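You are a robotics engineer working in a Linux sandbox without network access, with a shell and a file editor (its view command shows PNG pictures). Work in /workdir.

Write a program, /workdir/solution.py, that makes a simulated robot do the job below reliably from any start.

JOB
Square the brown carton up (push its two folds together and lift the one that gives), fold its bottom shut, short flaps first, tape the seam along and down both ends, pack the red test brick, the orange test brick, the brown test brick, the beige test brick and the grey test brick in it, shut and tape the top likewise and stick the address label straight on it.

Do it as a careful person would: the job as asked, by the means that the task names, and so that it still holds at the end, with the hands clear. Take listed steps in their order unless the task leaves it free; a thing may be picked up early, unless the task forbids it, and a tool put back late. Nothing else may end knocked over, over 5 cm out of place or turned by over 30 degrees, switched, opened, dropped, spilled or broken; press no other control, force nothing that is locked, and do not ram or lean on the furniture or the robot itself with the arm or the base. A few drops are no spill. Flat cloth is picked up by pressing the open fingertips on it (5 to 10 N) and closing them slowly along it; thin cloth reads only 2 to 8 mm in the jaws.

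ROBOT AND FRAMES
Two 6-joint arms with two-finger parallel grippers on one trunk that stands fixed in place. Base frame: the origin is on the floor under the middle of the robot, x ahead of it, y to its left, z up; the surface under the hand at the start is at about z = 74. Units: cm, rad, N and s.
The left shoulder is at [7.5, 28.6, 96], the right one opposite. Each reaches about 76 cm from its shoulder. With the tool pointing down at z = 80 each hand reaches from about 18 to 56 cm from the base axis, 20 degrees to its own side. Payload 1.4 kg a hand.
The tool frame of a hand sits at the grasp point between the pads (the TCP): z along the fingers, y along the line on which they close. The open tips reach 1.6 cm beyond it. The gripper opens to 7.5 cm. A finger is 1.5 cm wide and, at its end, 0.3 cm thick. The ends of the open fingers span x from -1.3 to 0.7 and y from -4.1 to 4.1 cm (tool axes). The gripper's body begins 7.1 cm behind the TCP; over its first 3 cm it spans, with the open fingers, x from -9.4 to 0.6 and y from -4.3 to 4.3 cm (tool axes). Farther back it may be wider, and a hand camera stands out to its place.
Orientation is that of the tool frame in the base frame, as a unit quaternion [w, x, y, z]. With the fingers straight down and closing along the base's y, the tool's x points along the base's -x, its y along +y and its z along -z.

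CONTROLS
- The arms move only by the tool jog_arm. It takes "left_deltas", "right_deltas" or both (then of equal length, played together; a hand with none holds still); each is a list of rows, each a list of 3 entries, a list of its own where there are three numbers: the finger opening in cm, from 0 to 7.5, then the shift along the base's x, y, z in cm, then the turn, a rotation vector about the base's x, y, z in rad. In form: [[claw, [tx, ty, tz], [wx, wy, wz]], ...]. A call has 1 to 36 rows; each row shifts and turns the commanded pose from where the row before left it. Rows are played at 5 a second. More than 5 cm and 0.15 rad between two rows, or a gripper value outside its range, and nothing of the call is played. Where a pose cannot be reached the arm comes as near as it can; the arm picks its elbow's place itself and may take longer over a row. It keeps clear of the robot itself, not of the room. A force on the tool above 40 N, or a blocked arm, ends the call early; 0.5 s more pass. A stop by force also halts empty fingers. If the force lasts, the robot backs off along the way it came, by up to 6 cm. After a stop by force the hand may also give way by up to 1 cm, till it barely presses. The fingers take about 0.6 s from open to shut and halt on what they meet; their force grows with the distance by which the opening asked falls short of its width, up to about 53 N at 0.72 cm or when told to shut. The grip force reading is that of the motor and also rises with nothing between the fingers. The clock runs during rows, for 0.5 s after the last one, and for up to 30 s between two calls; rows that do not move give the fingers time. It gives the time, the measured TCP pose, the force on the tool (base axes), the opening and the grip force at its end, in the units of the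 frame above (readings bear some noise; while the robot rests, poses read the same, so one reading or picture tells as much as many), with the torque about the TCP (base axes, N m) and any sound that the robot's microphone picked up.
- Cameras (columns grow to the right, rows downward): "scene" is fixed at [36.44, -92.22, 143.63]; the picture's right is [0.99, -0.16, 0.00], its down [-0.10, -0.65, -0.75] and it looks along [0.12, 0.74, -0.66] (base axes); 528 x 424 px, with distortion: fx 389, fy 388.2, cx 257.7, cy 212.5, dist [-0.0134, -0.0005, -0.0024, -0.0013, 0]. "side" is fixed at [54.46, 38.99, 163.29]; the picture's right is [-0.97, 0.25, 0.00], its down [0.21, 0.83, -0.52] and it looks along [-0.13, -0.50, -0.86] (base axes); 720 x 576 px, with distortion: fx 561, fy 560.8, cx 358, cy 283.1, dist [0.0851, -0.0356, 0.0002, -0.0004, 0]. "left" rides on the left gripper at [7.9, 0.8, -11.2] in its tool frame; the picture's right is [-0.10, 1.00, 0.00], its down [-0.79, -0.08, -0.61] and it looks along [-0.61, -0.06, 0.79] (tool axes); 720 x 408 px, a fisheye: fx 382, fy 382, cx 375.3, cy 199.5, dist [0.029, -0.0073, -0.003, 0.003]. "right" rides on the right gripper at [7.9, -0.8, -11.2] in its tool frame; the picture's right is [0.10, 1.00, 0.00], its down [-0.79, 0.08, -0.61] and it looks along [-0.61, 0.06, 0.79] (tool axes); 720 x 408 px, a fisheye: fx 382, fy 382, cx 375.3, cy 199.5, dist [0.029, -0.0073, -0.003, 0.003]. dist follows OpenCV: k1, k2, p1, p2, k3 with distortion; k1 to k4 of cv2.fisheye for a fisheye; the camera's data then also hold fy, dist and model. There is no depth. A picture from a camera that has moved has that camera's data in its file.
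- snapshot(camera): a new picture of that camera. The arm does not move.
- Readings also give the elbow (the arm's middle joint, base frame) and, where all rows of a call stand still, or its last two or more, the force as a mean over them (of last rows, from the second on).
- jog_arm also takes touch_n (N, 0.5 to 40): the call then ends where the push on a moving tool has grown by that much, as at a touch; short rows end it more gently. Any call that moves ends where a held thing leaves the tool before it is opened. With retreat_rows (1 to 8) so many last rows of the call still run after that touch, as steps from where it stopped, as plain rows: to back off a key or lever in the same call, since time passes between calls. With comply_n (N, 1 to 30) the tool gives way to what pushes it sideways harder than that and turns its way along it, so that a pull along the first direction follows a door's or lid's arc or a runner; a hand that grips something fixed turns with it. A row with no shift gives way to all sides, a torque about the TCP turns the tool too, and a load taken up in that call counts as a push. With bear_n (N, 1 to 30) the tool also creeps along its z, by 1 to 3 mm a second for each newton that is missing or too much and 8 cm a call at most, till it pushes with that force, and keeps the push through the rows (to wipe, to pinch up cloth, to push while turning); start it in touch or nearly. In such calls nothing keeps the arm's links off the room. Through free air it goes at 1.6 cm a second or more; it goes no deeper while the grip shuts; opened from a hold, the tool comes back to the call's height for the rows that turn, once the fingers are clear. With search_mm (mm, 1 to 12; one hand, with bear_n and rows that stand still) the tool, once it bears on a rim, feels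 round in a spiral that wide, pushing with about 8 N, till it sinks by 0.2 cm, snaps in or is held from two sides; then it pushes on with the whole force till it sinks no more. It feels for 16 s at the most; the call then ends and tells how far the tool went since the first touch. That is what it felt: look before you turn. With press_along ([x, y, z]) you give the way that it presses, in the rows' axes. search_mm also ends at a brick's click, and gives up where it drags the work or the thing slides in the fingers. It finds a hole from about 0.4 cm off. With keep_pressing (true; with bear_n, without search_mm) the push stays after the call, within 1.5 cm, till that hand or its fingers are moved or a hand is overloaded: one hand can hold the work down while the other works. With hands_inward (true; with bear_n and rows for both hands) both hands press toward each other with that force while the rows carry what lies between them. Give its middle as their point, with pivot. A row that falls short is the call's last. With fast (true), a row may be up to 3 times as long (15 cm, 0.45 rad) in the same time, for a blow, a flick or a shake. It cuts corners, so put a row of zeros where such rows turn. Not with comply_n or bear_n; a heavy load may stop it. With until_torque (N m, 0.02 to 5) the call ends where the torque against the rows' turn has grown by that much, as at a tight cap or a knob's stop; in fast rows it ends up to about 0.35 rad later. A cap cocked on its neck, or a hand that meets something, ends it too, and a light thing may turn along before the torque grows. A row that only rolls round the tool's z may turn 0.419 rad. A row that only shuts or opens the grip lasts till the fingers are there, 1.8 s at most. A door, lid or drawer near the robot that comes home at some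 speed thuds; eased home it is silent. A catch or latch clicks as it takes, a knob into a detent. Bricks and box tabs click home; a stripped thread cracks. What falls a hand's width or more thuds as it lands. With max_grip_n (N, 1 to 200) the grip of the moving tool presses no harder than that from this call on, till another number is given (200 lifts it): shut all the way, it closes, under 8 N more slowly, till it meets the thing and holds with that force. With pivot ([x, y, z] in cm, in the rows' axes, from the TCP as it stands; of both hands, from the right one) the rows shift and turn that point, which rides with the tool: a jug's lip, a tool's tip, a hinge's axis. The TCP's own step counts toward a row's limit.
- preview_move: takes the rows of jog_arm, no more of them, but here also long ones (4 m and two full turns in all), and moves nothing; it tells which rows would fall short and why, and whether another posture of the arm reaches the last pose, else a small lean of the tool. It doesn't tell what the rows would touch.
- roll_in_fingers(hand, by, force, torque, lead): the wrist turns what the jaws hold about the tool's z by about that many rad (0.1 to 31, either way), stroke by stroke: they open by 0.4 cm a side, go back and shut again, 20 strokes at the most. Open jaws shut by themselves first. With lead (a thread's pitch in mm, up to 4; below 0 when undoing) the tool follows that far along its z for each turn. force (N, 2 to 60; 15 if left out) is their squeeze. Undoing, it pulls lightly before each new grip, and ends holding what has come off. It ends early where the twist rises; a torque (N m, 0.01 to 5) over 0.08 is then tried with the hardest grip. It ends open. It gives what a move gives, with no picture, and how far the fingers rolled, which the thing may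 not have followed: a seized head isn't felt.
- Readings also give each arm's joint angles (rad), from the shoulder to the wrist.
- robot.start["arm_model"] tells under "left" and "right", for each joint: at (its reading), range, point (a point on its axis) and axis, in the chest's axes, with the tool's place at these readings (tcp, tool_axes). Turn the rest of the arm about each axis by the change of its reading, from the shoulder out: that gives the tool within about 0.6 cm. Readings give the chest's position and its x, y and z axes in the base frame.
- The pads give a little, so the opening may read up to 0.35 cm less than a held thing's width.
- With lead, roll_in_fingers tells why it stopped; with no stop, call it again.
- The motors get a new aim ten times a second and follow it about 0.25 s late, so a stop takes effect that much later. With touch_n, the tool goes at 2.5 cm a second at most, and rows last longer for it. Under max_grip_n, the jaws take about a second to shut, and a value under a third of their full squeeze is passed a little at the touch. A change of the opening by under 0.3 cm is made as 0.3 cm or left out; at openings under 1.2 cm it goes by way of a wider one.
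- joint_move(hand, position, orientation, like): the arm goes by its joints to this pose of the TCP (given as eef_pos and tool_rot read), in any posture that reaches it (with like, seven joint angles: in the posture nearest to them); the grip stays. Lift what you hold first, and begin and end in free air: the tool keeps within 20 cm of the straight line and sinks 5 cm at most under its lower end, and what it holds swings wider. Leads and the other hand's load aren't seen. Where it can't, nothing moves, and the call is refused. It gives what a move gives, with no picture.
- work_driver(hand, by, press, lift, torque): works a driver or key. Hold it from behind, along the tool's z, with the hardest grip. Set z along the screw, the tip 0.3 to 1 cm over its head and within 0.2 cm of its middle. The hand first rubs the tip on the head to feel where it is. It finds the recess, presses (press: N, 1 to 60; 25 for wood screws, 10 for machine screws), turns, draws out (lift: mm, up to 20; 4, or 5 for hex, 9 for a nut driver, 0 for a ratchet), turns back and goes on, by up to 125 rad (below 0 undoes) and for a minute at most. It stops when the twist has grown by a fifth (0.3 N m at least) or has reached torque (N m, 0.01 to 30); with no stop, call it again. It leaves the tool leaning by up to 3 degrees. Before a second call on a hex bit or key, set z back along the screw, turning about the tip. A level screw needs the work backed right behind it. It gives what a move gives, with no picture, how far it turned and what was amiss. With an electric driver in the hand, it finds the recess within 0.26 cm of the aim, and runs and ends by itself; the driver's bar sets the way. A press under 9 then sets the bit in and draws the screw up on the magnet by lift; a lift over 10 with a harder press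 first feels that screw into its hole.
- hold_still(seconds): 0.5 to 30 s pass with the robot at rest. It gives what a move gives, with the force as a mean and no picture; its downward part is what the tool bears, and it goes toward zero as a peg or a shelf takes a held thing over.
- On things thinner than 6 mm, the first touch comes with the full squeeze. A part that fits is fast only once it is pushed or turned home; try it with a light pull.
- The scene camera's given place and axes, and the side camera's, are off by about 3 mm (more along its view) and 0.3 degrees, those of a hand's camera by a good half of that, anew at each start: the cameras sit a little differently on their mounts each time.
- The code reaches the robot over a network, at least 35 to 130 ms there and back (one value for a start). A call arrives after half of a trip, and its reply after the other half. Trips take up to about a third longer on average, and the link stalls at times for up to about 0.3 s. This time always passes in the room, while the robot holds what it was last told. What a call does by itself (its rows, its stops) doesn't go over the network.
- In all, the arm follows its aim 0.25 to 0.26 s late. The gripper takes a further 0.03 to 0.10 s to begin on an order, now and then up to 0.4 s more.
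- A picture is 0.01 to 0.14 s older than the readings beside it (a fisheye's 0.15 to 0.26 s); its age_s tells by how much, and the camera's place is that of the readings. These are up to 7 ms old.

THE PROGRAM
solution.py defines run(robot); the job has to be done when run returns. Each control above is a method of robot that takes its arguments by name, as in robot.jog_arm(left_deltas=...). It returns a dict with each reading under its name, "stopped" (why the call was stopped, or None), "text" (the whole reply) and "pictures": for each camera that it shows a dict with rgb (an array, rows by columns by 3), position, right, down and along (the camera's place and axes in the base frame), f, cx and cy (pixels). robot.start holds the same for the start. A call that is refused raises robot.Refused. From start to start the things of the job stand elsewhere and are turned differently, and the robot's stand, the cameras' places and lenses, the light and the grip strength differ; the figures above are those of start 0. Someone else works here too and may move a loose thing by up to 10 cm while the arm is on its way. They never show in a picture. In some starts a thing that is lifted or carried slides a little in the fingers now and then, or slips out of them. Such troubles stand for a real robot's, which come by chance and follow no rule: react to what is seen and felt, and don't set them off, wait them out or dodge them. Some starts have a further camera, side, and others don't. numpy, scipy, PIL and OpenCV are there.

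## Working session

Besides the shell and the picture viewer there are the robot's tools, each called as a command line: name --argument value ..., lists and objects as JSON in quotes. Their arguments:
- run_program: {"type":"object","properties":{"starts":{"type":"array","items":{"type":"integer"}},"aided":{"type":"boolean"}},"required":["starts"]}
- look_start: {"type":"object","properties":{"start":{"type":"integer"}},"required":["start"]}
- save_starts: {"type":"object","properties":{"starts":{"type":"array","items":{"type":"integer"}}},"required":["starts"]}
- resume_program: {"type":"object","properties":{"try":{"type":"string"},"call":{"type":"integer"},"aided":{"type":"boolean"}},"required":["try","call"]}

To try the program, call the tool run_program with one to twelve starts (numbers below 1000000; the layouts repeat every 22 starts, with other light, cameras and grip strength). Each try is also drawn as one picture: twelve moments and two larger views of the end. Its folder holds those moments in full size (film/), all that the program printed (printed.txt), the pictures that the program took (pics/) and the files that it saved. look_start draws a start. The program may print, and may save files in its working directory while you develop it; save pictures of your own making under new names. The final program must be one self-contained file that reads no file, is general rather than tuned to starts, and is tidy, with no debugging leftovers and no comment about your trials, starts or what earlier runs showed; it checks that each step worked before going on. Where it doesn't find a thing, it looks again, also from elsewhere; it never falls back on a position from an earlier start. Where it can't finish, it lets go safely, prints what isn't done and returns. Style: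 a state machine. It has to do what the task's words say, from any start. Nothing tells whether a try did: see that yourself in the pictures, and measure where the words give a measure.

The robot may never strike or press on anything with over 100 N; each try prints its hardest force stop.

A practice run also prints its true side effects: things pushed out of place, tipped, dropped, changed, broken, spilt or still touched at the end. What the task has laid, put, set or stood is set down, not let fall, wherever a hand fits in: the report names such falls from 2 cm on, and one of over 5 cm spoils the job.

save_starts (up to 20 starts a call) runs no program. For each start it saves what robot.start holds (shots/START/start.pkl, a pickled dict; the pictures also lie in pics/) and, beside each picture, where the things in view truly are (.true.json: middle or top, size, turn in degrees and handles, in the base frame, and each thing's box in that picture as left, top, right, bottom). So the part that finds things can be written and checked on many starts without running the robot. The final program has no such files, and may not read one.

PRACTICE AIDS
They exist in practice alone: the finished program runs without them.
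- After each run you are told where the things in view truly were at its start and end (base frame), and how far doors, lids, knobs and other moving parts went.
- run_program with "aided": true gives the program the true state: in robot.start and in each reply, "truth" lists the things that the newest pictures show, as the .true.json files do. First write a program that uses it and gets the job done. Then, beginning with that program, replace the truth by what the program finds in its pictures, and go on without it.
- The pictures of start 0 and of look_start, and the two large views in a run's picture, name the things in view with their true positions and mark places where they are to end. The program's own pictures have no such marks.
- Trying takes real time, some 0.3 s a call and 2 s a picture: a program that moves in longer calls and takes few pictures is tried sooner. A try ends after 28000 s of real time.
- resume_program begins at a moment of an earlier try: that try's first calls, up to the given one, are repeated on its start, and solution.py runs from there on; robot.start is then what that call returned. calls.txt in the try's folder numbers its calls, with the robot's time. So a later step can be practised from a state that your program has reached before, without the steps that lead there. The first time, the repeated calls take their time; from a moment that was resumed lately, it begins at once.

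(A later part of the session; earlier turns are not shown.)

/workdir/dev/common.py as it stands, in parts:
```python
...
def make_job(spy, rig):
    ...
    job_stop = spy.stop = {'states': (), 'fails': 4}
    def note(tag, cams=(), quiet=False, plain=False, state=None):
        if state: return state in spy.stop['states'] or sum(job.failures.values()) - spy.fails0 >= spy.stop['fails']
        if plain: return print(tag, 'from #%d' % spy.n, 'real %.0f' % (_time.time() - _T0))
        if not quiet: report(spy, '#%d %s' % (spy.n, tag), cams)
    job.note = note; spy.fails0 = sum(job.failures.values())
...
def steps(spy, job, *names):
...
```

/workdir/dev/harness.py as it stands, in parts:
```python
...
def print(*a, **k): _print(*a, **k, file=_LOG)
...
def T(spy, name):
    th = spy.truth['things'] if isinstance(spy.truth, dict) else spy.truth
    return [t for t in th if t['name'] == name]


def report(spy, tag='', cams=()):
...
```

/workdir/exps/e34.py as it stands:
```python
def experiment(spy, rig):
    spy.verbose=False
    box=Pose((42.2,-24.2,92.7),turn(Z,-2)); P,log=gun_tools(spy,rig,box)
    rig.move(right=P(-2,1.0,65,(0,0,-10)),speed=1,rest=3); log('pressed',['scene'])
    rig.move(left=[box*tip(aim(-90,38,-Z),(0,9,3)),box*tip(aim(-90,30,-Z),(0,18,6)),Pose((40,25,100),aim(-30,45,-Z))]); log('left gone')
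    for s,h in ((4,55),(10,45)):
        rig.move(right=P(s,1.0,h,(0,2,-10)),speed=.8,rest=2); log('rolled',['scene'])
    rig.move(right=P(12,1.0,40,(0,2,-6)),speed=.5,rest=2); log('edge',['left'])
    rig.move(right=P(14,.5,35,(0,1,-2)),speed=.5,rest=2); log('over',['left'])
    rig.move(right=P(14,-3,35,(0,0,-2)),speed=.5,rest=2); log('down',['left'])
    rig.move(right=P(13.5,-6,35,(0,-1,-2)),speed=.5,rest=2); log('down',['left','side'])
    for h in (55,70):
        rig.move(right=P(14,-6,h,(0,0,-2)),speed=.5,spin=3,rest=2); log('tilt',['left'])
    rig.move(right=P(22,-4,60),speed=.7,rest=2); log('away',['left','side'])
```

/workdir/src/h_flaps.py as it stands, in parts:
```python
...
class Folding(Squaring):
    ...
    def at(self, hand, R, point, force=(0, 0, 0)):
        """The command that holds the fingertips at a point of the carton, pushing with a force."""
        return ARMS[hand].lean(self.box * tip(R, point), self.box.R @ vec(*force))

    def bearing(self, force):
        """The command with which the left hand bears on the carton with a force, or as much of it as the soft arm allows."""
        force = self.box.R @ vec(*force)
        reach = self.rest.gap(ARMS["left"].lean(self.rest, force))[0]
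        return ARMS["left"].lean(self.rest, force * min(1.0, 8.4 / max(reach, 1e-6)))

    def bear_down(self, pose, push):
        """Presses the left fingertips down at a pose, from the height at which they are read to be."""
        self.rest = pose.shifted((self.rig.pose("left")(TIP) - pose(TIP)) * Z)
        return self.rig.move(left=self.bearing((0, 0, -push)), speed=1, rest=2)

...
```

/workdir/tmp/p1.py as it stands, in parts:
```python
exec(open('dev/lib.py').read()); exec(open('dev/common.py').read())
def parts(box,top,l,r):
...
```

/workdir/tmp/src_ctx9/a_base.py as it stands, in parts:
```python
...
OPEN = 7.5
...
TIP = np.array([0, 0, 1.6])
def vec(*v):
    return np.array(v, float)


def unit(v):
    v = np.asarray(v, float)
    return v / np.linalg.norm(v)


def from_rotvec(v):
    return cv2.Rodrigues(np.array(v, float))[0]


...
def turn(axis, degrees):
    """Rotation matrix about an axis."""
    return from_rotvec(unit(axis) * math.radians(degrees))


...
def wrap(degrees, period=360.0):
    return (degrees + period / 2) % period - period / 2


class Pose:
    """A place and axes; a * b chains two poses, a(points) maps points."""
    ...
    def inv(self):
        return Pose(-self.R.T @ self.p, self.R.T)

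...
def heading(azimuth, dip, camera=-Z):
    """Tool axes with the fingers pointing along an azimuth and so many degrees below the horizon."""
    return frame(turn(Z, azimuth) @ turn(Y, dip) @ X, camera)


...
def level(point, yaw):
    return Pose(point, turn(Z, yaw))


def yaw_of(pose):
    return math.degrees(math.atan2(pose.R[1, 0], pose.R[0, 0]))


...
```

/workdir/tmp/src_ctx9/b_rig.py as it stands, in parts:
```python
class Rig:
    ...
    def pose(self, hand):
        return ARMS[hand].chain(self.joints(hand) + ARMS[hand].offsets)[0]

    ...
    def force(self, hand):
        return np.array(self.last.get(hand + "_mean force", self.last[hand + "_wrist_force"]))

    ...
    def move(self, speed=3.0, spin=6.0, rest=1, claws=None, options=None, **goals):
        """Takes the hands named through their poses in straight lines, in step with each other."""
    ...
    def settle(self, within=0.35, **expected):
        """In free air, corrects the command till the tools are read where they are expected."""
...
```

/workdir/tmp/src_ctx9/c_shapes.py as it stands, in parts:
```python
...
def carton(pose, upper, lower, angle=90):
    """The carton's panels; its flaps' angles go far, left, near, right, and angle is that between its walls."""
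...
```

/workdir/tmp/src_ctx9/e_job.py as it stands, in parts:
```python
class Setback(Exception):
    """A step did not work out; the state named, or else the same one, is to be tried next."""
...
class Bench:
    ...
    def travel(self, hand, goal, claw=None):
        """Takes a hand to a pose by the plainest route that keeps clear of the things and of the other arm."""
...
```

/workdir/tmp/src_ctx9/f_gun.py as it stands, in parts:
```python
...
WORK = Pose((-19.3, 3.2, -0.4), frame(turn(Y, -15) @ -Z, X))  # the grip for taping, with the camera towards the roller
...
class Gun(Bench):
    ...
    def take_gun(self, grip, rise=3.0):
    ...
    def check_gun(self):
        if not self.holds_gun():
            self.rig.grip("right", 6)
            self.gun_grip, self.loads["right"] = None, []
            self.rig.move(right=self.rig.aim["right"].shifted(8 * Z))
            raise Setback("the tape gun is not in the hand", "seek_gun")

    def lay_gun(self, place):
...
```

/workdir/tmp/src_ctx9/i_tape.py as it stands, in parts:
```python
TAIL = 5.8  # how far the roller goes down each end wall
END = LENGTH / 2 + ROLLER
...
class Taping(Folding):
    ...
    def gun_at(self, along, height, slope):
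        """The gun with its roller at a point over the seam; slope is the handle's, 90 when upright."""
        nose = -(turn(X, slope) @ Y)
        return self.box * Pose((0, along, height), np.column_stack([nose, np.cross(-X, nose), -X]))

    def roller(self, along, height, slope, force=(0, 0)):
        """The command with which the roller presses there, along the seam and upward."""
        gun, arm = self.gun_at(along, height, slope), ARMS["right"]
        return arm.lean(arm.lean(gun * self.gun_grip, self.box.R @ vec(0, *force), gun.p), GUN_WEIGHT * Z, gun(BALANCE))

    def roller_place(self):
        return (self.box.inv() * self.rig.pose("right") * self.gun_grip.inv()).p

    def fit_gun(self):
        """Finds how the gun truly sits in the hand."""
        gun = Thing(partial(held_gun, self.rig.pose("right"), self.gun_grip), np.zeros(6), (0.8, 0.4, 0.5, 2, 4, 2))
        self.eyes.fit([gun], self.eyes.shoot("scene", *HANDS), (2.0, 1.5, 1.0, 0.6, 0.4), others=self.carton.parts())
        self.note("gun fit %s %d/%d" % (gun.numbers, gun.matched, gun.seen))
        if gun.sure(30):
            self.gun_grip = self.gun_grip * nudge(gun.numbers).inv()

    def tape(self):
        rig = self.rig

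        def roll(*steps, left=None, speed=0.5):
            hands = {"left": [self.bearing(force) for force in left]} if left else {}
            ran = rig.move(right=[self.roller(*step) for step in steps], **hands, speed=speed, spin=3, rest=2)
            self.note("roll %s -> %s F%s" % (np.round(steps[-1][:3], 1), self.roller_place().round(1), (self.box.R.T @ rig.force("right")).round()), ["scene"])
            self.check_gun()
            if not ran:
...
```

```bash
cd /workdir && ls runs/050_start4 runs/050_start4/pics runs/050_start4/film | head -70; cat exps/e30.py | head -70; cat dev/sheet.py | head -40
```

```text
runs/050_start4:
calls.txt
ckpt.pkl
film
film.png
log.txt
pics
printed.txt
solution.py

runs/050_start4/film:
00_166s.png
01_175s.png
02_197s.png
03_207s.png
04_221s.png
05_227s.png
06_235s.png
07_240s.png
08_258s.png
09_259s.png
10_280s.png
11_285s.png

runs/050_start4/pics:
116_right.json
116_right.png
123_side.json
123_side.png
124_scene.json
124_scene.png
128_scene.json
128_scene.png
132_scene.json
132_scene.png
134_scene.json
134_scene.png
136_scene.json
136_scene.png
138_scene.json
138_scene.png
142_scene.json
142_scene.png
145_scene.json
145_scene.png
147_scene.json
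147_scene.png
149_scene.json
149_scene.png
152_left.json
152_left.png
154_left.json
154_left.png
156_left.json
156_left.png
159_left.json
159_left.png
161_left.json
161_left.png
163_left.json
163_left.png
def experiment(spy, rig):
    spy.verbose=True
    box=Pose((37.8,-21.8,92.7),turn(Z,5)); R=ARMS['right']; L=ARMS['left']
    B=gun_grip(15,True,at=-19.3); u=box.R[:,1]
    rig.move(left=L.lean(box*tip(aim(-90,25,-Z),(0,12.3,-4)),-3*u))
    def P(s,z,h,f=(0,0,0)):
        G=gun_upright(box((0,s,z)),u,h); return R.lean(G*B,box.R@vec(*f),G.p)
    def log(tag,cams=()):
        report(spy,tag,cams); G=rig.pose('right')*B.inv(); print('   roller true',box.inv()(true_gun(spy,G).p).round(1),'read',box.inv()(G.p).round(1))
    rig.move(right=P(-17,-4,105)); log('near',['scene'])
    rig.move(right=P(-14,-4,105,(0,14,0)),left=L.lean(box*tip(aim(-90,25,-Z),(0,12.3,-4)),-10*u),speed=.7,rest=3); log('pressed',['scene','side'])
    rig.move(right=P(-14,-1,105,(0,14,3)),speed=.5,rest=3); log('rolled',['scene'])
    rig.move(right=P(-17,2,105),left=L.lean(box*tip(aim(-90,25,-Z),(0,12.3,-4)),-1*u),speed=.7,rest=3); log('off',['scene'])
    rig.move(right=P(-21,6,105),speed=.7,rest=3); log('off',['scene','side'])
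import sys,glob,os
from PIL import Image, ImageDraw
def sheet(files,out,cols=3,w=660,rot=False):
    ims=[]
    for f in files:
        im=Image.open(f).convert('RGB')
        if rot and ('left' in f or 'right' in f): im=im.rotate(180)
        im=im.resize((w,int(im.height*w/im.width)),Image.LANCZOS)
        d=ImageDraw.Draw(im); d.rectangle((0,0,110,13),fill=(0,0,0)); d.text((2,1),os.path.basename(f)[:-4],fill=(255,255,0)); ims.append(im)
    rows=[ims[i:i+cols] for i in range(0,len(ims),cols)]
    H=sum(max(i.height for i in r) for r in rows); sh=Image.new('RGB',(w*cols,H)); y=0
    for r in rows:
        for k,i in enumerate(r): sh.paste(i,(k*w,y))
        y+=max(i.height for i in r)
    sh.save(out)
if __name__=='__main__':
    import argparse
    a=argparse.ArgumentParser(); a.add_argument('files',nargs='+'); a.add_argument('-o',default='/workdir/tmp/s.png'); a.add_argument('-c',type=int,default=3); a.add_argument('-w',type=int,default=560); a.add_argument('-r',action='store_true')
    a=a.parse_args(); sheet(a.files,a.o,a.c,a.w,a.r)
```

```bash
cd /workdir && cat exps/e33.py | head -60; grep -n "def true_gun" -A14 tmp/src_ctx6/* dev/*.py exps/*.py 2>/dev/null | head -40; python3 dev/sheet.py runs/050_start4/pics/{134,136,138,142}_scene.png runs/050_start4/pics/{161,163}_left.png -c 2 -w 760
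```

```text
def experiment(spy, rig):
    spy.verbose=False
    box=Pose((41.9,-24.2,92.7),turn(Z,-2)); R=ARMS['right']; L=ARMS['left']
    rig.move(right=Pose((33,-48,103),rig.aim['right'].R)); fetch_gun(spy,rig)
    B=gun_grip(15,True,at=-19.3); u=box.R[:,1]
    def P(s,z,h,f=(0,0,0)):
        G=gun_upright(box((0,s,z)),u,h); return R.lean(R.lean(G*B,box.R@vec(*f),G.p),5*Z,G((-12,5,0)))
    def log(tag,cams=()):
        report(spy,tag,cams); G=rig.pose('right')*B.inv(); t=box.inv()*true_gun(spy,G); g=box.inv()*G; print('   roller true',t.p.round(1),t.R[:,2],'read',g.p.round(1),g.R[:,2]); return box*t
    rig.move(right=rig.aim['right'].shifted(14*Z))
    rig.move(right=P(-20,3,75),spin=5); t=log('upright',['scene'])
    B=t.inv()*rig.pose('right'); spy.extra['B']=(B.p,B.R); print(B.p,B.R)
    rig.move(right=P(-10,4,65)); log('above',['scene'])
    rig.move(right=P(-10,1.4,65,(0,0,-10)),speed=1,rest=4); log('pressed',['scene','left'])
    rig.move(right=P(-2,1.4,65,(0,3,-10)),speed=.6,rest=3); log('rolled',['scene','left'])
    rig.move(right=P(-1,5,65),speed=.6,rest=3); log('lifted',['scene','left','side'])
dev/vis.py:35:def true_gun_numbers(t): return vec(*(vec(*t['handles'][0][:2])+turn(Z,t['yaw'])[:2,:2]@(12.95,2.6)),t['yaw'])
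dev/vis.py-36-def true_flat(s):
dev/vis.py-37-    m,u=flat(s); c=m+8.5*u; return vec(c[0],c[1],math.degrees(math.atan2(u[1],u[0]))-90)
dev/vis.py-38-def true_things(s,e,shots):
dev/vis.py-39-    """Things at their true places; brick colours from the pictures."""
dev/vis.py-40-    tr=things(s); out=[Thing(flat_shape,true_flat(s))]
dev/vis.py-41-    for t in tr['bricks']:
dev/vis.py-42-        c=max(BRICK_COLOURS,key=lambda c:sum(sh.agreement(sh.probes(brick_shape(c,(*t['centre'][:2],t['yaw']))[:1],.8),np.zeros((1,3)))[0] for sh in shots))
dev/vis.py-43-        out.append(Thing(partial(brick_shape,c),(*t['centre'][:2],t['yaw'])))
dev/vis.py-44-    return out
dev/vis.py-45-def load_survey(s,run=52):
dev/vis.py-46-    data=pickle.load(open(glob.glob(f'/workdir/runs/{run:03d}_start{s}/survey.pkl')[0],'rb'))
dev/vis.py-47-    for a in ARMS.values(): a.calibrate(np.zeros(9))
dev/vis.py-48-    rig=FakeRig(None,None); rig.calibrate=lambda h,e: ARMS[h].calibrate(e)
dev/vis.py-49-    e=Eyes(FakeRobot,rig); shots=[]; truth={}
```

View /workdir/tmp/s.png

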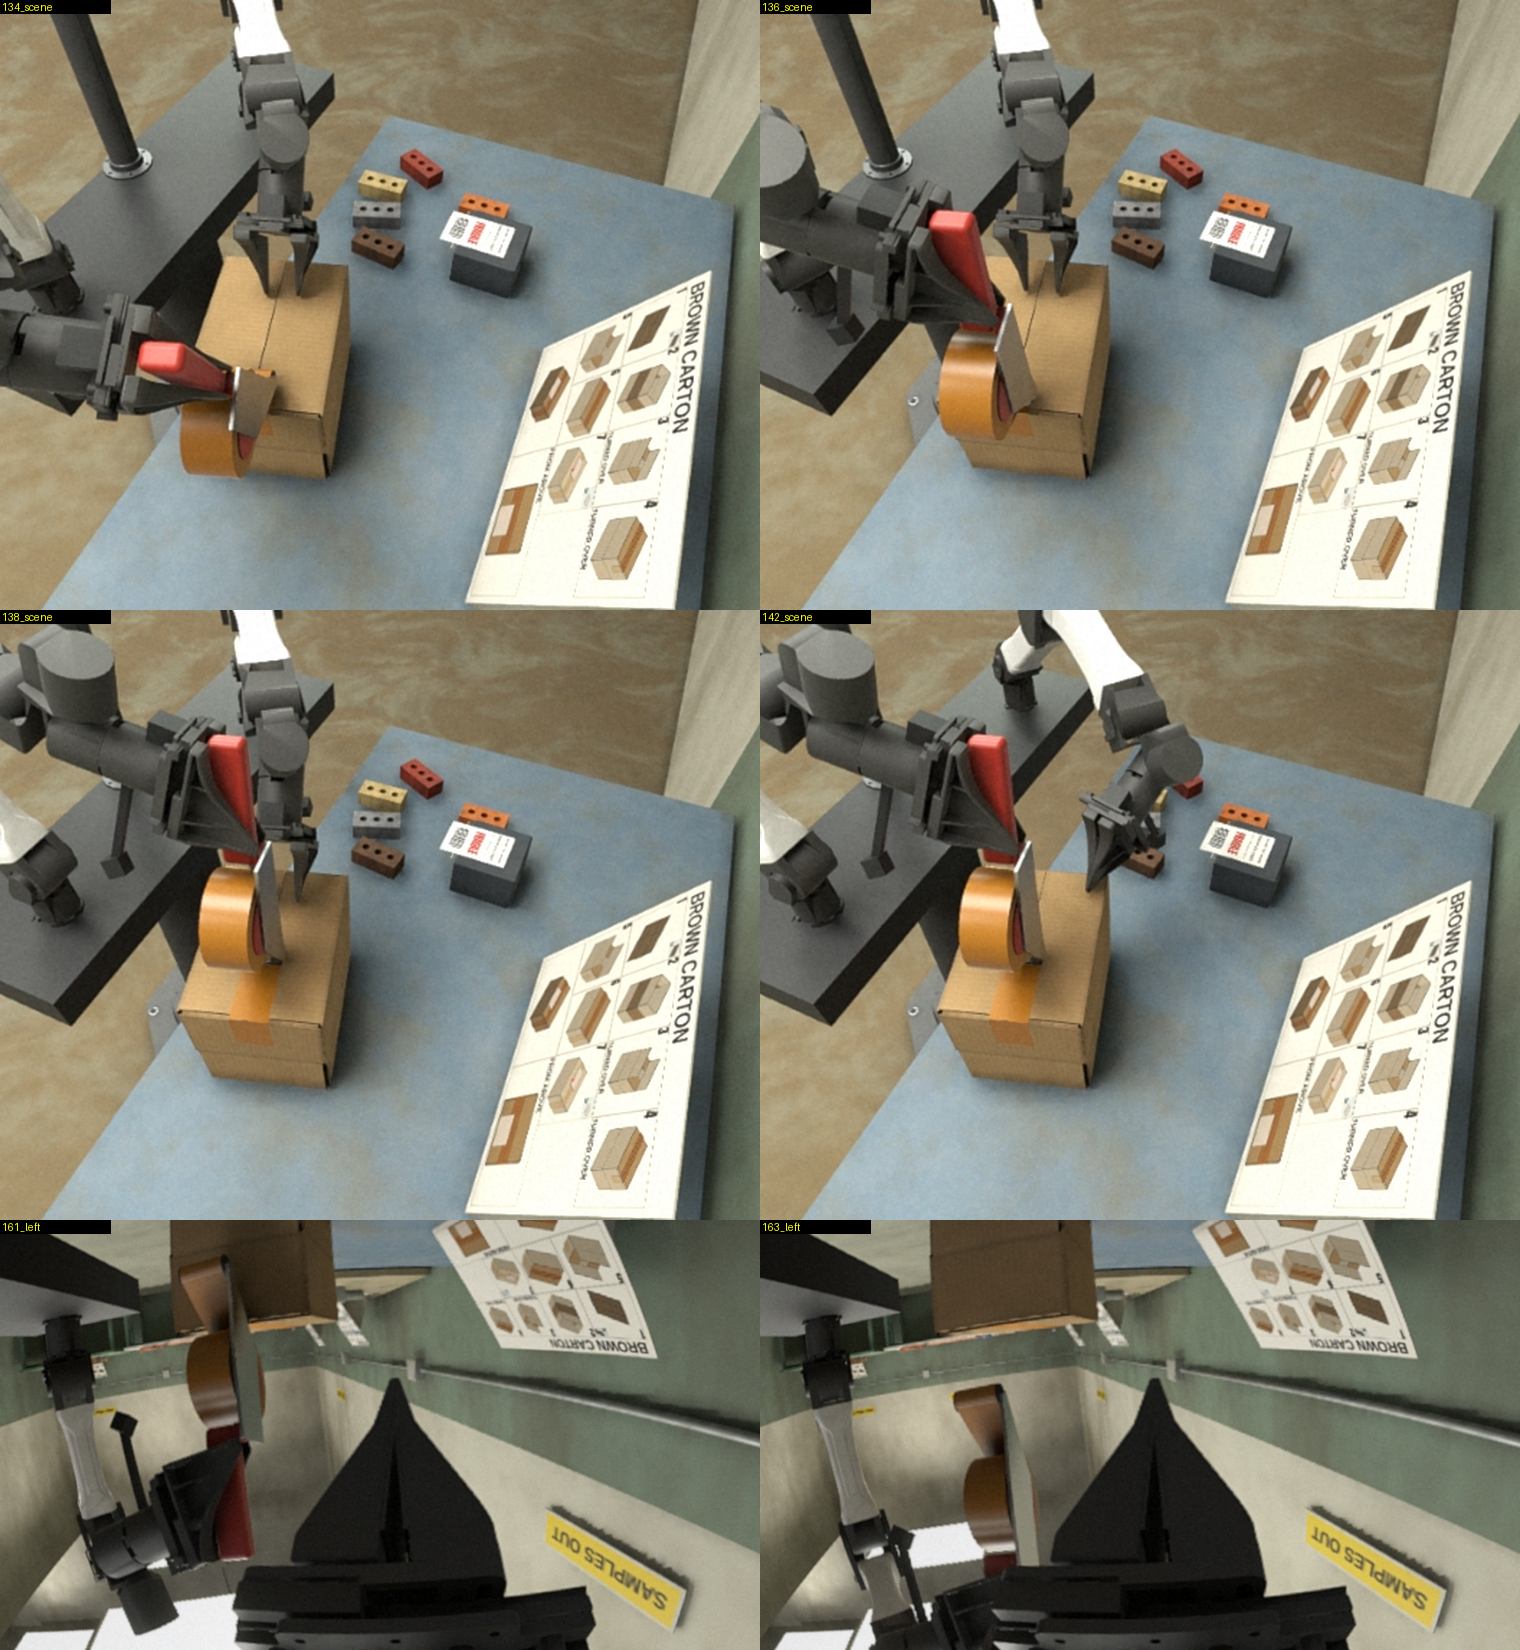

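```bash
cd /workdir && dev/ol 064_start113 200 "== tape" | head -8; python3 - <<'E'
import re
p='src/i_tape.py'; s=open(p).read()
i=s.index("    def tape(self):")
s=s[:i]+'''    def roll(self, *steps, left=(), speed=0.5):
        """Takes the roller through places, each with its slope and force, while the left hand bears on the carton."""
        hands = {"left": [self.bearing(force) for force in left]} if left else {}
        ran = self.rig.move(right=[self.roller(*step) for step in steps], **hands, speed=speed, spin=3, rest=2)
        self.note("roll %s -> %s" % (np.round(steps[-1][:3], 1), self.roller_place().round(1)), ["scene"], roller=True)
        self.check_gun()
        if not ran:
            raise Setback("the taping was stopped")

    def fetch_gun(self):
        rig = self.rig
        self.take_gun(WORK)
        self.travel("right", self.roller(-END - 5, 2, 95))
        rig.settle(right=self.gun_at(-END - 5, 2, 95) * self.gun_grip)
        self.fit_gun()
        self.roll((-END - 2, -TAIL, 105), speed=1.5)

    def tape_right_end(self):
        roll = self.roll
        roll((-END, -TAIL, 107), (-END, -TAIL, 107, (7, 0)), left=[(0, 0, -11), (0, -4, -11)])
        roll((-END, -0.5, 107, (7, 0.5)))
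        roll((-END, -0.3, 105, (0.5, 0)), left=[(0, 0, -11)], speed=0.8)
        roll((-END, 2, 98), (-11.4, 2.2, 88), speed=0.8)
        roll((-11.4, 1.37, 86), (-11.4, 1.37, 86, (0, -8)))
        roll((-3, 1.37, 80, (0.5, -8)), speed=0.6)

    def hold(self, height, force=(0, 0, 0)):
        return self.at("left", heading(-130, 27 if self.upright else 17), (6.3, 6, height), force)

    def tape_seam(self):
        rig, roll, hold = self.rig, self.roll, self.hold
        rig.move(left=[self.at("left", heading(-90, 38), (0, 5, 2)), hold(3)], speed=1.5)
        rig.move(left=[hold(0.6), hold(0.6, (0, 0, -3))], claws={"left": 0}, speed=1)
        self.bear_down(hold(0.6), 10)
        roll((4, 1.37, 60, (0.5, -8)), (11.6, 1.37, 40, (0.3, -7)), speed=0.6)

    def tape_left_end(self):
        rig, roll, hold = self.rig, self.roll, self.hold
        roll((11.8, 1.5, 40), speed=0.8)
        roll((END + 0.6, 1.2, 38), (END + 0.5, -0.8, 38), speed=0.8)
        roll((END, -0.8, 38), (END, -0.8, 38, (-6, 0)), left=[(0, 0, -10), (0, 4, -10)])
        roll((END, -TAIL, 38, (-6, -0.5)), speed=0.4)
        roll((END + 0.3, -TAIL, 40), left=[(0, 0, -3)])
        rig.move(left=[hold(5), self.at("left", heading(-110, 20), (14, 26, 12)), Pose((44, 22, 100), heading(-70, 25))], claws={"left": OPEN})
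        for slope in (55, 65, 72):
            roll((END + 0.3, -TAIL, slope), speed=1)
        roll((END + 6, -TAIL, 72), speed=0.7)
        roll((END + 6, 8, 65), speed=2)
        self.note("cut", ["left"])

    def tape(self):
        self.fetch_gun()
        self.tape_right_end()
        self.tape_seam()
        self.tape_left_end()
        self.lay_gun(self.gun.numbers)
'''
open(p,'w').write(s)
p='dev/common.py'; s=open(p).read()
s=s.replace("def note(tag, cams=(), quiet=False, plain=False, state=None):","def note(tag, cams=(), quiet=False, plain=False, state=None, roller=False):")
s=s.replace("        if not quiet: report(spy, '#%d %s' % (spy.n, tag), cams)","""        if roller: return true_roller(spy, job, tag, cams)
        if not quiet: report(spy, '#%d %s' % (spy.n, tag), cams)""")
s+='''

def true_box(spy, job):
    t = T(spy, 'brown carton')
    if not t: return job.box
    t = t[0]; out = unit(vec(*(job.box.p[:2] - t['centre'][:2]), 0)); yaw = t['yaw'] + 90
    if turn(Z, yaw)[:, 0] @ out < 0: yaw += 180
    own = yaw + wrap(yaw_of(job.box) - yaw + 90, 180) * 0 + (0 if abs(wrap(yaw - yaw_of(job.box))) < 90 else 180)
    return level(vec(*t['centre'][:2], job.box.p[2]) + 8.675 * turn(Z, yaw)[:, 0], own)


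def true_roller(spy, job, tag, cams):
    F = job.box.R.T @ job.rig.force('right'); n = spy.n
    for c in cams: spy.snapshot(camera=c)
    G = job.rig.pose('right') * job.gun_grip.inv(); g = T(spy, 'red tape gun'); txt = ''
    box = true_box(spy, job); d = job.box.inv() * box
    if g and 'handles' in g[0]:
        c, h = vec(*g[0]['centre']), vec(*g[0]['handles'][0]); a, b = unit(G.R @ (vec(-13.97, 4.87, 0) - vec(-23.4, 3.3, 0))), unit(c - h)
        R = from_rotvec(np.cross(a, b)) @ G.R; t = box.inv() * Pose(c - R @ vec(-13.97, 4.87, 0), R)
        txt = 'true %s h %.0f axis %s' % (t.p.round(1), math.degrees(math.atan2(-t.R[2, 0], -t.R[1, 0])), t.R[1:, 2].round(2))
    print('   #%d' % n, tag, txt, 'F', F.round(), 'box', d.p[:2].round(1), '%.0f' % yaw_of(d), 'left', box.inv()(job.rig.pose('left')(TIP)).round(1))
'''
open(p,'w').write(s)
E
cat dev/ol
```

```text
== tape t422 from #193 real 712
   look [(196, 'right')] gun_shape True 54/60 [ 43.1 -60.2  30.4] moved [0.  0.1 0.4]
   TRUE #204 gun fit [ 0.25 -0.22 -0.52 -1.35 -1.42  0.43] 63/111 kbf 89; fbf 90; lbf 92; lw 90; rbf 90; carton [34.4, -32.6, 87.6] yaw -59.0 tilt 90; pe gun [54.2, -49.4, 108.1] yaw 101.0 tilt 92
   TRUE #205 roll [-15.6  -5.8 105. ] -> [  0.4 -15.5  -5.5] F[-1. -0. -1.] kbf 89; fbf 90; lbf 92; lw 90; rbf 90; carton [34.4, -32.6, 87.6] yaw -59.0 tilt 90; pe gun [54.2, -48.3, 99.7] yaw 118.0 ti
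   TRUE #207 roll [-13.6  -5.8 105. ] -> [  0.3 -13.1  -5.5] F[  2. -10.  -2.] kbf 90; fbf 90; lbf 92; lw 90; rbf 90; carton [34.2, -32.5, 87.7] yaw -59.0 tilt 90; pe gun [53.2, -46.5, 99.6] yaw 119.0
   TRUE #209 roll [-13.6   0.  105. ] -> [  0.5 -12.2   1. ] F[-2.  3. -7.] kbf 90; fbf 90; lbf 92; lw 90; rbf 90; carton [33.7, -32.1, 87.9] yaw -59.0 tilt 89; pe gun [52.8, -45.8, 106.0] yaw 118.0 t
   TRUE #211 roll [-12.4   1.4  85. ] -> [ -1.4 -13.2  -1. ] F[ 2. -8. -0.] kbf 90; fbf 90; lbf 92; lw 90; rbf 90; carton [34.2, -32.4, 87.7] yaw -59.0 tilt 90; pe gun [49.8, -42.9, 106.0] yaw -94.0 t
#213 t466 jog r p[ 42.9 -31.4 111. ] F[ 3. -5. -3.] w2.18 heard: rip
#!/bin/bash
# print a try's log, trimmed: dev/ol 056_start88 [width] [from pattern]
cd /workdir; cat runs/$1/log.txt | sed -E 's/stops so far: [0-9]+, the hardest at [0-9]+ N( .. )?//' | grep -v '^#[0-9]* t[0-9]* \(jog\|hol\) .* $' | sed -n "/${3:-.}/,\$p" | cut -c1-${2:-200}
```

```bash
cd /workdir && for r in 037 038 040; do echo == $r; grep -E "rip|snap|roller true|TRUE" runs/${r}_start4/log.txt | sed -E 's/stops so far.*//; s/kbf.*carton/carton/' | cut -c1-170 | tail -42; done; cat exps/e34.py | sed -n 8,40p
```

```text
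== 037
   TRUE staged carton [33.2, -23.7, 87.6] yaw -92.0 tilt 90; pe gun [42.1, -56.9, 76.9] yaw 49.0 tilt 0
   TRUE upright carton [33.2, -23.7, 87.6] yaw -92.0 tilt 90; pe gun [41.1, -44.3, 111.0] yaw -78.0 tilt 93
   roller true [  0.6 -18.7   3.6] [-1.   -0.05 -0.05] read [  0.3 -19.7   4.3] [-1.   -0.01 -0.02]
   TRUE above carton [33.2, -23.7, 87.6] yaw -92.0 tilt 90; pe gun [41.9, -31.7, 112.4] yaw -90.0 tilt 90
   roller true [ 0.3 -9.8  5.1] [-1.   -0.03 -0.  ] read [ 0.1 -9.1  4.7] [-1.   -0.01 -0.01]
#147 t451 jog r p[ 42.2 -28.1 112.9] F[0. 1. 7.] w2.18 heard: rip // 
   TRUE pressed carton [33.6, -23.8, 87.6] yaw -92.0 tilt 90; pe gun [41.5, -31.8, 108.9] yaw -95.0 tilt 88
   roller true [-0.6 -9.8  1.6] [-1.   -0.01  0.03] read [-1.1 -9.   0.8] [-1.    0.    0.04]
#150 t457 jog r p[ 42.9 -18.7 113.2] F[-2. -4.  0.] w2.18 heard: rip, rip, rip // 
   TRUE rolled carton [33.5, -23.7, 87.6] yaw -92.0 tilt 90; pe gun [42.6, -22.6, 109.0] yaw -89.0 tilt 90
   roller true [ 0.7 -0.   1.6] [-1.   -0.05 -0.  ] read [0.3 1.6 0.8] [-1.   -0.04 -0.  ]
   TRUE lifted carton [33.5, -23.7, 87.6] yaw -92.0 tilt 90; pe gun [42.3, -22.7, 113.1] yaw -90.0 tilt 90
   roller true [ 0.4 -0.9  5.8] [-1.   -0.03 -0.  ] read [-0.1  0.1  5.1] [-1.   -0.01 -0.  ]
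== 038
#157 t465 jog r p[ 43.  -19.8 112.8] F[-0.  3.  7.] w2.18 heard: rip // 
   TRUE pressed carton [33.5, -23.8, 87.6] yaw -92.0 tilt 90; pe gun [42.5, -23.5, 108.9] yaw -92.0 tilt 89
   roller true [ 0.1 -1.6  1.6] [-1.   -0.02  0.02] h 62 read [-0.3 -0.6  0.7] F [-0.  3.  7.]
   TRUE left gone carton [33.5, -23.8, 87.6] yaw -92.0 tilt 90; pe gun [42.5, -23.6, 108.9] yaw -92.0 tilt 89
   roller true [ 0.1 -1.8  1.6] [-1.   -0.02  0.02] h 61 read [-0.3 -0.6  0.7] F [0. 3. 7.]
#160 t474 jog r p[ 43.3  -9.8 111.9] F[-2. -4.  3.] w2.18 heard: rip, rip // 
   TRUE rolled carton [33.5, -23.7, 87.6] yaw -92.0 tilt 90; pe gun [43.3, -14.3, 108.4] yaw -88.0 tilt 91
   roller true [1.2 5.5 1.6] [-1.   -0.05 -0.02] h 53 read [0.2 6.9 0.5] F [-2. -4.  3.]
#162 t477 jog r p[ 43.6  -0.7 110.1] F[-2. -7.  2.] w2.18 heard: rip, rip // 
   TRUE rolled carton [33.5, -23.7, 87.6] yaw -92.0 tilt 90; pe gun [43.8, -5.6, 107.3] yaw -88.0 tilt 90
   roller true [ 1.4 11.8  1.5] [-1.   -0.07 -0.  ] h 43 read [ 0.3 12.9  0.3] F [-2. -7.  2.]
   TRUE edge carton [33.0, -24.0, 87.6] yaw -92.0 tilt 90; pe gun [44.3, -0.7, 103.8] yaw -86.0 tilt 89
   roller true [ 1.8 16.8 -2. ] [-0.99 -0.11  0.02] h 43 read [ 0.3 17.7 -2.9] F [-3. -9. -6.]
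   TRUE over carton [33.0, -24.0, 87.6] yaw -92.0 tilt 90; pe gun [44.2, 0.8, 104.8] yaw -88.0 tilt 90
   roller true [ 1.8 15.9  0.5] [-1.   -0.07 -0.  ] h 33 read [-0.1 16.6 -0.7] F [-2. -3. -4.]
   TRUE down carton [33.0, -24.0, 87.6] yaw -92.0 tilt 90; pe gun [44.0, 0.4, 101.6] yaw -89.0 tilt 90
   roller true [ 1.5 15.4 -2.6] [-1.   -0.06 -0.  ] h 32 read [-0.4 16.  -3.8] F [-1. -1. -3.]
   TRUE down carton [33.0, -24.0, 87.6] yaw -92.0 tilt 90; pe gun [44.1, -0.7, 98.7] yaw -90.0 tilt 90
   roller true [ 1.5 13.9 -5.2] [-1.   -0.05 -0.  ] h 30 read [-0.5 14.2 -6.5] F [-1.  3. -2.]
   TRUE tilt carton [33.0, -24.0, 87.6] yaw -92.0 tilt 90; pe gun [43.5, -4.8, 100.8] yaw -90.0 tilt 90
   roller true [ 0.9 14.4 -5.8] [-1.   -0.05 -0.  ] h 51 read [-0.4 15.5 -6.6] F [ 4.  8. -4.]
   TRUE tilt carton [33.0, -24.4, 87.6] yaw -92.0 tilt 90; pe gun [43.2, -8.6, 102.0] yaw -89.0 tilt 90
   roller true [ 0.5 14.8 -5.5] [-1.   -0.05 -0.  ] h 67 read [-0.1 16.2 -5.9] F [ 4.  7. -2.]
#177 t499 jog r p[ 43.5   5.4 107.8] F[ -3. -10.  -8.] w2.18 heard: snap // 
   TRUE away carton [33.0, -24.5, 87.6] yaw -92.0 tilt 90; pe gun [43.7, 1.1, 103.8] yaw -90.0 tilt 91
   roller true [ 1.  21.5 -3.2] [-1.   -0.03 -0.02] h 56 read [-0.4 22.9 -3.8] F [ -3. -10.  -8.]
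== 040
#162 t478 jog r p[ 42.5  -1.4 109.8] F[-2. -9. -7.] w2.18 heard: rip // 
   TRUE light carton [33.4, -23.7, 87.6] yaw -92.0 tilt 90; pe gun [42.7, -6.2, 107.1] yaw -90.0 tilt 89
   roller true [-0.  10.6  1.6] [-1.   -0.04  0.02] h 41 read [-1.4 11.4  0.5] F [-2. -9. -7.]
   TRUE edge carton [33.4, -23.7, 87.6] yaw -92.0 tilt 90; pe gun [42.7, -2.8, 106.4] yaw -90.0 tilt 90
   roller true [ 0.1 13.1  1.4] [-1.   -0.05 -0.  ] h 37 read [-1.6 13.7  0.3] F [-2. -9. -6.]
#165 t486 jog r p[ 42.4   0.2 102.9] F[ 1.  8. -4.] w2.18 heard: rip // 
   TRUE down carton [33.2, -25.9, 87.6] yaw -91.0 tilt 90; pe gun [42.6, -4.5, 100.4] yaw -89.0 tilt 91
   roller true [ 0.2 11.6 -4.6] [-1.   -0.04 -0.02] h 37 read [-1.3 12.3 -5.8] F [ 1.  8. -4.]
   TRUE off carton [33.2, -25.9, 87.6] yaw -91.0 tilt 90; pe gun [42.8, -0.1, 100.4] yaw -90.0 tilt 90
   roller true [ 0.  15.8 -4.6] [-1.   -0.03 -0.  ] h 37 read [-1.7 16.8 -5.7] F [ -2. -11.  -6.]
   TRUE up carton [33.2, -25.9, 87.6] yaw -91.0 tilt 90; pe gun [42.8, 1.0, 109.4] yaw -90.0 tilt 90
   roller true [ 0.  17.   4.4] [-1.   -0.03 -0.  ] h 37 read [-1.5 17.7  3.4] F [ -2. -12.  -8.]
    rig.move(right=P(12,1.0,40,(0,2,-6)),speed=.5,rest=2); log('edge',['left'])
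    rig.move(right=P(14,.5,35,(0,1,-2)),speed=.5,rest=2); log('over',['left'])
    rig.move(right=P(14,-3,35,(0,0,-2)),speed=.5,rest=2); log('down',['left'])
    rig.move(right=P(13.5,-6,35,(0,-1,-2)),speed=.5,rest=2); log('down',['left','side'])
    for h in (55,70):
        rig.move(right=P(14,-6,h,(0,0,-2)),speed=.5,spin=3,rest=2); log('tilt',['left'])
    rig.move(right=P(22,-4,60),speed=.7,rest=2); log('away',['left','side'])
```

```bash
cd /workdir && dev/x 064_start154 197 064_start113 205 <<'E'
def experiment(spy, rig):
    job = make_job(spy, rig); roll = job.roll
    roll((-END - 2, -TAIL, 105))
    roll((-END, -TAIL, 107), (-END, -TAIL, 107, (7, 0)), left=[(0, 0, -11), (0, -4, -11)])
    roll((-END, -4, 107, (7, 0.5)))
    roll((-END, -2, 107, (7, 0.5)))
    roll((-END, -0.5, 107, (7, 0.5)))
    roll((-END, -0.3, 105, (0.5, 0)), left=[(0, 0, -11)], speed=0.8)
    roll((-END, 2, 98), (-11.4, 2.2, 88), speed=0.8)
    roll((-11.4, 1.37, 86), (-11.4, 1.37, 86, (0, -8)))
    roll((-3, 1.37, 80, (0.5, -8)), speed=0.6)
    job.tape_seam(); job.tape_left_end()
    spy.snapshot(camera='side')
E
```

```text
built e63
```

resume_program --try "064_start154" --call 197 --aided true

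```text
start 154: the program ran to its end; ended at 532 s after 47 calls; force stops 0; side effects: carton right top is still touched; carton gun is still touched; picture: runs/065_start154/film.png
truly, at the start (base frame, cm): brown carton middle [46.6, -28.2, 74.2], turned -61.0 degrees; test brick middle [32.8, -7.7, 75.6], turned -122.0 degrees; brown carton inside top [42.7, -30.3, 82.8], turned -61.0 degrees; test brick middle [44.5, -3.2, 75.6], turned -171.0 degrees; test brick middle [46.0, 20.8, 75.6], turned 151.0 degrees; test brick middle [36.4, 11.6, 75.6], turned -100.0 degrees; test brick middle [45.9, 7.2, 75.6], turned -55.0 degrees; address label middle [58.7, -6.2, 81.5], turned -91.0 degrees; brown carton left bottom flap middle [37.0, -29.4, 74.9], turned to 0.0 degrees (shut 90.0, open 0.0); brown carton front bottom flap middle [38.3, -32.7, 74.2], turned to 0.0 degrees (shut 90.0, open 0.0); brown carton left wall middle [44.9, -25.1, 74.9], turned to 2.0 degrees (shut 90.0, open 0.0); brown carton left top flap middle [52.8, -20.8, 74.9], turned to 0.0 degrees (shut 90.0, open 0.0); brown carton front top flap middle [54.8, -23.7, 74.2], turned to 0.0 degrees (shut 90.0, open 0.0); brown carton back bottom flap middle [46.5, -47.6, 75.2], turned to 0.0 degrees (shut 90.0, open 0.0); brown carton back wall middle [54.7, -43.1, 75.2], turned to 178.0 degrees (shut 90.0, open 0.0); brown carton right bottom flap middle [48.5, -50.5, 74.5], turned to -0.0 degrees (shut 90.0, open 0.0)
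truly, at the end (base frame, cm): brown carton middle [30.0, -3.1, 92.4], turned -100.0 degrees; test brick middle [44.4, -0.5, 75.6], turned 160.0 degrees; test brick middle [46.0, 20.8, 75.6], turned 151.0 degrees; test brick middle [36.4, 12.8, 75.6], turned -101.0 degrees; test brick middle [45.9, 7.2, 75.6], turned -55.0 degrees; address label middle [58.7, -6.2, 81.5], turned -91.0 degrees; red tape gun middle [34.1, -7.2, 114.2], turned -48.0 degrees; brown carton left wall middle [33.7, 8.5, 84.2], turned to 87.7 degrees (shut 90.0, open 0.0); brown carton left bottom flap middle [37.2, 3.5, 85.1], turned to 93.0 degrees (shut 90.0, open 0.0); brown carton left top flap middle [24.9, 10.0, 82.5], turned to 1.1 degrees (shut 90.0, open 0.0); brown carton front bottom flap middle [38.1, -4.4, 90.5], turned to 53.4 degrees (shut 90.0, open 0.0); brown carton front top flap middle [20.9, -1.5, 90.6], turned to 0.6 degrees (shut 90.0, open 0.0); brown carton back bottom flap middle [40.4, -5.2, 80.0], turned to 47.5 degrees (shut 90.0, open 0.0); brown carton back wall middle [33.2, -3.8, 75.4], turned to 92.3 degrees (shut 90.0, open 0.0); brown carton right wall middle [29.6, -15.5, 83.5], turned to 87.7 degrees (shut 90.0, open 0.0); brown carton right top flap middle [21.0, -13.7, 81.8], turned to 3.8 degrees (shut 90.0, open 0.0)
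truly, parts that move: brown carton left bottom flap turns from 90 (shut) to 0 (open) degrees: 0 at the start, 0 to 155.1 on the way, 93 at the end; brown carton front bottom flap turns from 90 (shut) to 0 (open) degrees: 0 at the start, -1 to 90.4 on the way, 53.4 at the end; brown carton left wall turns from 90 (shut) to 0 (open) degrees: 2 at the start, 2 to 135 on the way, 87.7 at the end; brown carton left top flap turns from 90 (shut) to 0 (open) degrees: 0 at the start, 0 to 1.1 on the way, 1.1 at the end; brown carton front top flap turns from 90 (shut) to 0 (open) degrees: 0 at the start, -0.4 to 3.1 on the way, 0.6 at the end; brown carton back bottom flap turns from 90 (shut) to 0 (open) degrees: 0 at the start, -13.3 to 89.4 on the way, 47.5 at the end; brown carton back wall turns from 90 (shut) to 0 (open) degrees: 178 at the start, 45 to 178 on the way, 92.3 at the end; brown carton right bottom flap turns from 90 (shut) to 0 (open) degrees: -0 at the start, -0 to 147.9 on the way, 89.7 at the end
```

```bash
cd /workdir; dev/ol 065_start154 220; ls runs/065_start154/pics | grep png | tr '\n' ' '
```

```text
   #198 roll [-15.6  -5.8 105. ] -> [ -0.1 -15.8  -6. ] true [  0.9 -15.9  -6.3] h 104 axis [ 0.   -0.02] F [ 0. -0. -2.] box [0.1 0. ] -0 left [0.2 5.7 1.5]
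   #200 roll [-13.6  -5.8 107. ] -> [-1.2 -8.8 -5.2] true [ -0.3 -14.2  -5.8] h 114 axis [-0.04 -0.  ] F [-2. -0. -4.] box [-0.2  4.9] 1 left [ 0.4 -0.1  1.6]
   #202 roll [-13.6  -4.  107. ] -> [-1.2 -8.9 -3.7] true [ -0.5 -14.2  -4.3] h 114 axis [-0.05  0.01] F [ 1. -3. -8.] box [-0.2  4.9] 1 left [ 0.4 -0.1  1.6]
   #204 roll [-13.6  -2.  107. ] -> [-1.2 -8.9 -1.7] true [ -0.6 -14.1  -2.3] h 114 axis [-0.05  0.02] F [ 0. -2. -8.] box [-0.2  4.9] 1 left [ 0.4 -0.1  1.6]
   #206 roll [-13.6  -0.5 107. ] -> [-1.2 -8.9 -0.1] true [ -0.5 -14.2  -0.8] h 114 axis [-0.05  0.01] F [ 0. -1. -8.] box [-0.2  4.9] 1 left [ 0.4 -0.1  1.6]
   #208 roll [-13.6  -0.3 105. ] -> [ -0.4 -13.2  -0.5] true [  0.5 -17.9  -0.9] h 106 axis [ 0.02 -0.01] F [ 1. -4. -4.] box [-0.2  4.9] 1 left [0.5 1.  1.6]
   #210 roll [-11.4   2.2  88. ] -> [  0.1 -11.6   2.4] true [  0.5 -16.8   2. ] h 87 axis [ 0.02 -0.03] F [ 3. -7.  0.] box [-0.2  4.9] 1 left [0.5 1.  1.5]
   #212 roll [-11.4   1.4  86. ] -> [-3.  -9.  -3.3] true [ -2.5 -14.3  -3.7] h 92 axis [0.03 0.1 ] F [-1. -0. -2.] box [-0.2  4.9] 1 left [0.5 1.  1.5]
   #214 roll [-3.   1.4 80. ] -> [-3.5 -5.6 -2.5] true [ -2.  -14.2  -2.9] h 77 axis [0.03 0.09] F [  3. -10.  -1.] box [-0.5  7.6] -3 left [ 0.9 -1.6  1.6]
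#220 t502 jog r p[ 32.7  -8.3 105.1] F[  1. -11.  -4.] w2.18 heard: thud, thud
   #220 roll [11.6  1.4 40. ] -> [-6.2  6.2 -1.1] true [ -2.3 -13.9  -0.4] h 31 axis [-0.5   0.12] F [ -4. -11.  -4.] box [ 4.4 14.2] -39 left [ 3.9 -2.2 -4.1]
   #222 roll [11.8  1.5 40. ] -> [-4.3  6.6  2.5] true [ -1.3 -12.1   3. ] h 33 axis [-0.52  0.03] F [-1. -6. -5.] box [ 4.3 14.2] -39 left [ 3.9 -2.2 -4.2]
   #224 roll [14.  -0.8 38. ] -> [-4.9  7.4  2. ] true [ -1.2 -12.    2.9] h 25 axis [-0.52  0.05] F [-2. -5.  4.] box [ 3.7 14.8] -40 left [ 4.1 -2.1 -4.6]
   #226 roll [13.6 -0.8 38. ] -> [-5.2  6.7  1.2] true [ -1.1 -12.3   2. ] h 26 axis [-0.49  0.06] F [-2.  0.  1.] box [ 3.5 14.8] -39 left [ 4.  -2.1 -4.8]
   #228 roll [13.6 -5.8 38. ] -> [-5.7  6.  -1.7] true [ -1.1 -13.3  -0.8] h 24 axis [-0.43  0.02] F [-1. -3.  8.] box [ 3.4 14.7] -38 left [ 4.  -2.  -5.1]
   #230 roll [13.8 -5.8 40. ] -> [-5.2  6.8 -2. ] true [ -0.7 -12.8  -1.2] h 28 axis [-0.5   0.01] F [-1. -6.  0.] box [ 3.5 14.8] -41 left [ 4.3 -2.4 -4.6]
   #233 roll [13.8 -5.8 55. ] -> [ 0.4 13.1 -5.4] true [ 1.3 -5.6 -5.3] h 65 axis [-0.74 -0.05] F [ 2. -1. -7.] box [ 3.9 16.7] -49 left [-5.9 29.8  6.9]
   #235 roll [13.8 -5.8 65. ] -> [ 0.8 13.2 -5.1] true [ 1.7 -5.1 -5.2] h 74 axis [-0.74 -0.07] F [ 2.  0. -8.] box [ 3.9 16.7] -49 left [-5.9 29.8  6.9]
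   #237 roll [13.8 -5.8 72. ] -> [ 1.1 13.  -4.9] true [ 1.7 -5.1 -5.2] h 79 axis [-0.74 -0.07] F [ 2.  1. -7.] box [ 3.9 16.7] -49 left [-6.  29.7  6.8]
   #239 roll [19.5 -5.8 72. ] -> [ 1.1 18.2 -5.3] true [ 0.4 -4.9 -5.4] h 77 axis [-0.6  -0.11] F [-1. -6. -6.] box [ 5.  21.2] -38 left [ 1.7 26.1  6.8]
   #241 roll [19.5  8.  65. ] -> [ 0.  20.3  7. ] true [-2.1 -3.4  6.7] h 74 axis [-0.65 -0.09] F [-2. -4. -9.] box [ 5.2 21.1] -38 left [ 1.5 26.1  6.8]
   TRUE #242 cut kbf 48; fbf 53; lbf 93; lw 88; carton [30.0, -3.1, 92.4] yaw -100.0 tilt 169; pe gun [34.1, -7.2, 114.1] yaw -48.0 tilt 96
236_scene.png 238_scene.png 240_scene.png 242_scene.png 244_scene.png 246_scene.png 248_scene.png 250_scene.png 252_scene.png 258_scene.png 260_scene.png 262_scene.png 264_scene.png 266_scene.png 268_scene.png 271_scene.png 273_scene.png 275_scene.png 277_scene.png 279_scene.png 280_left.png 281_side.png 
```

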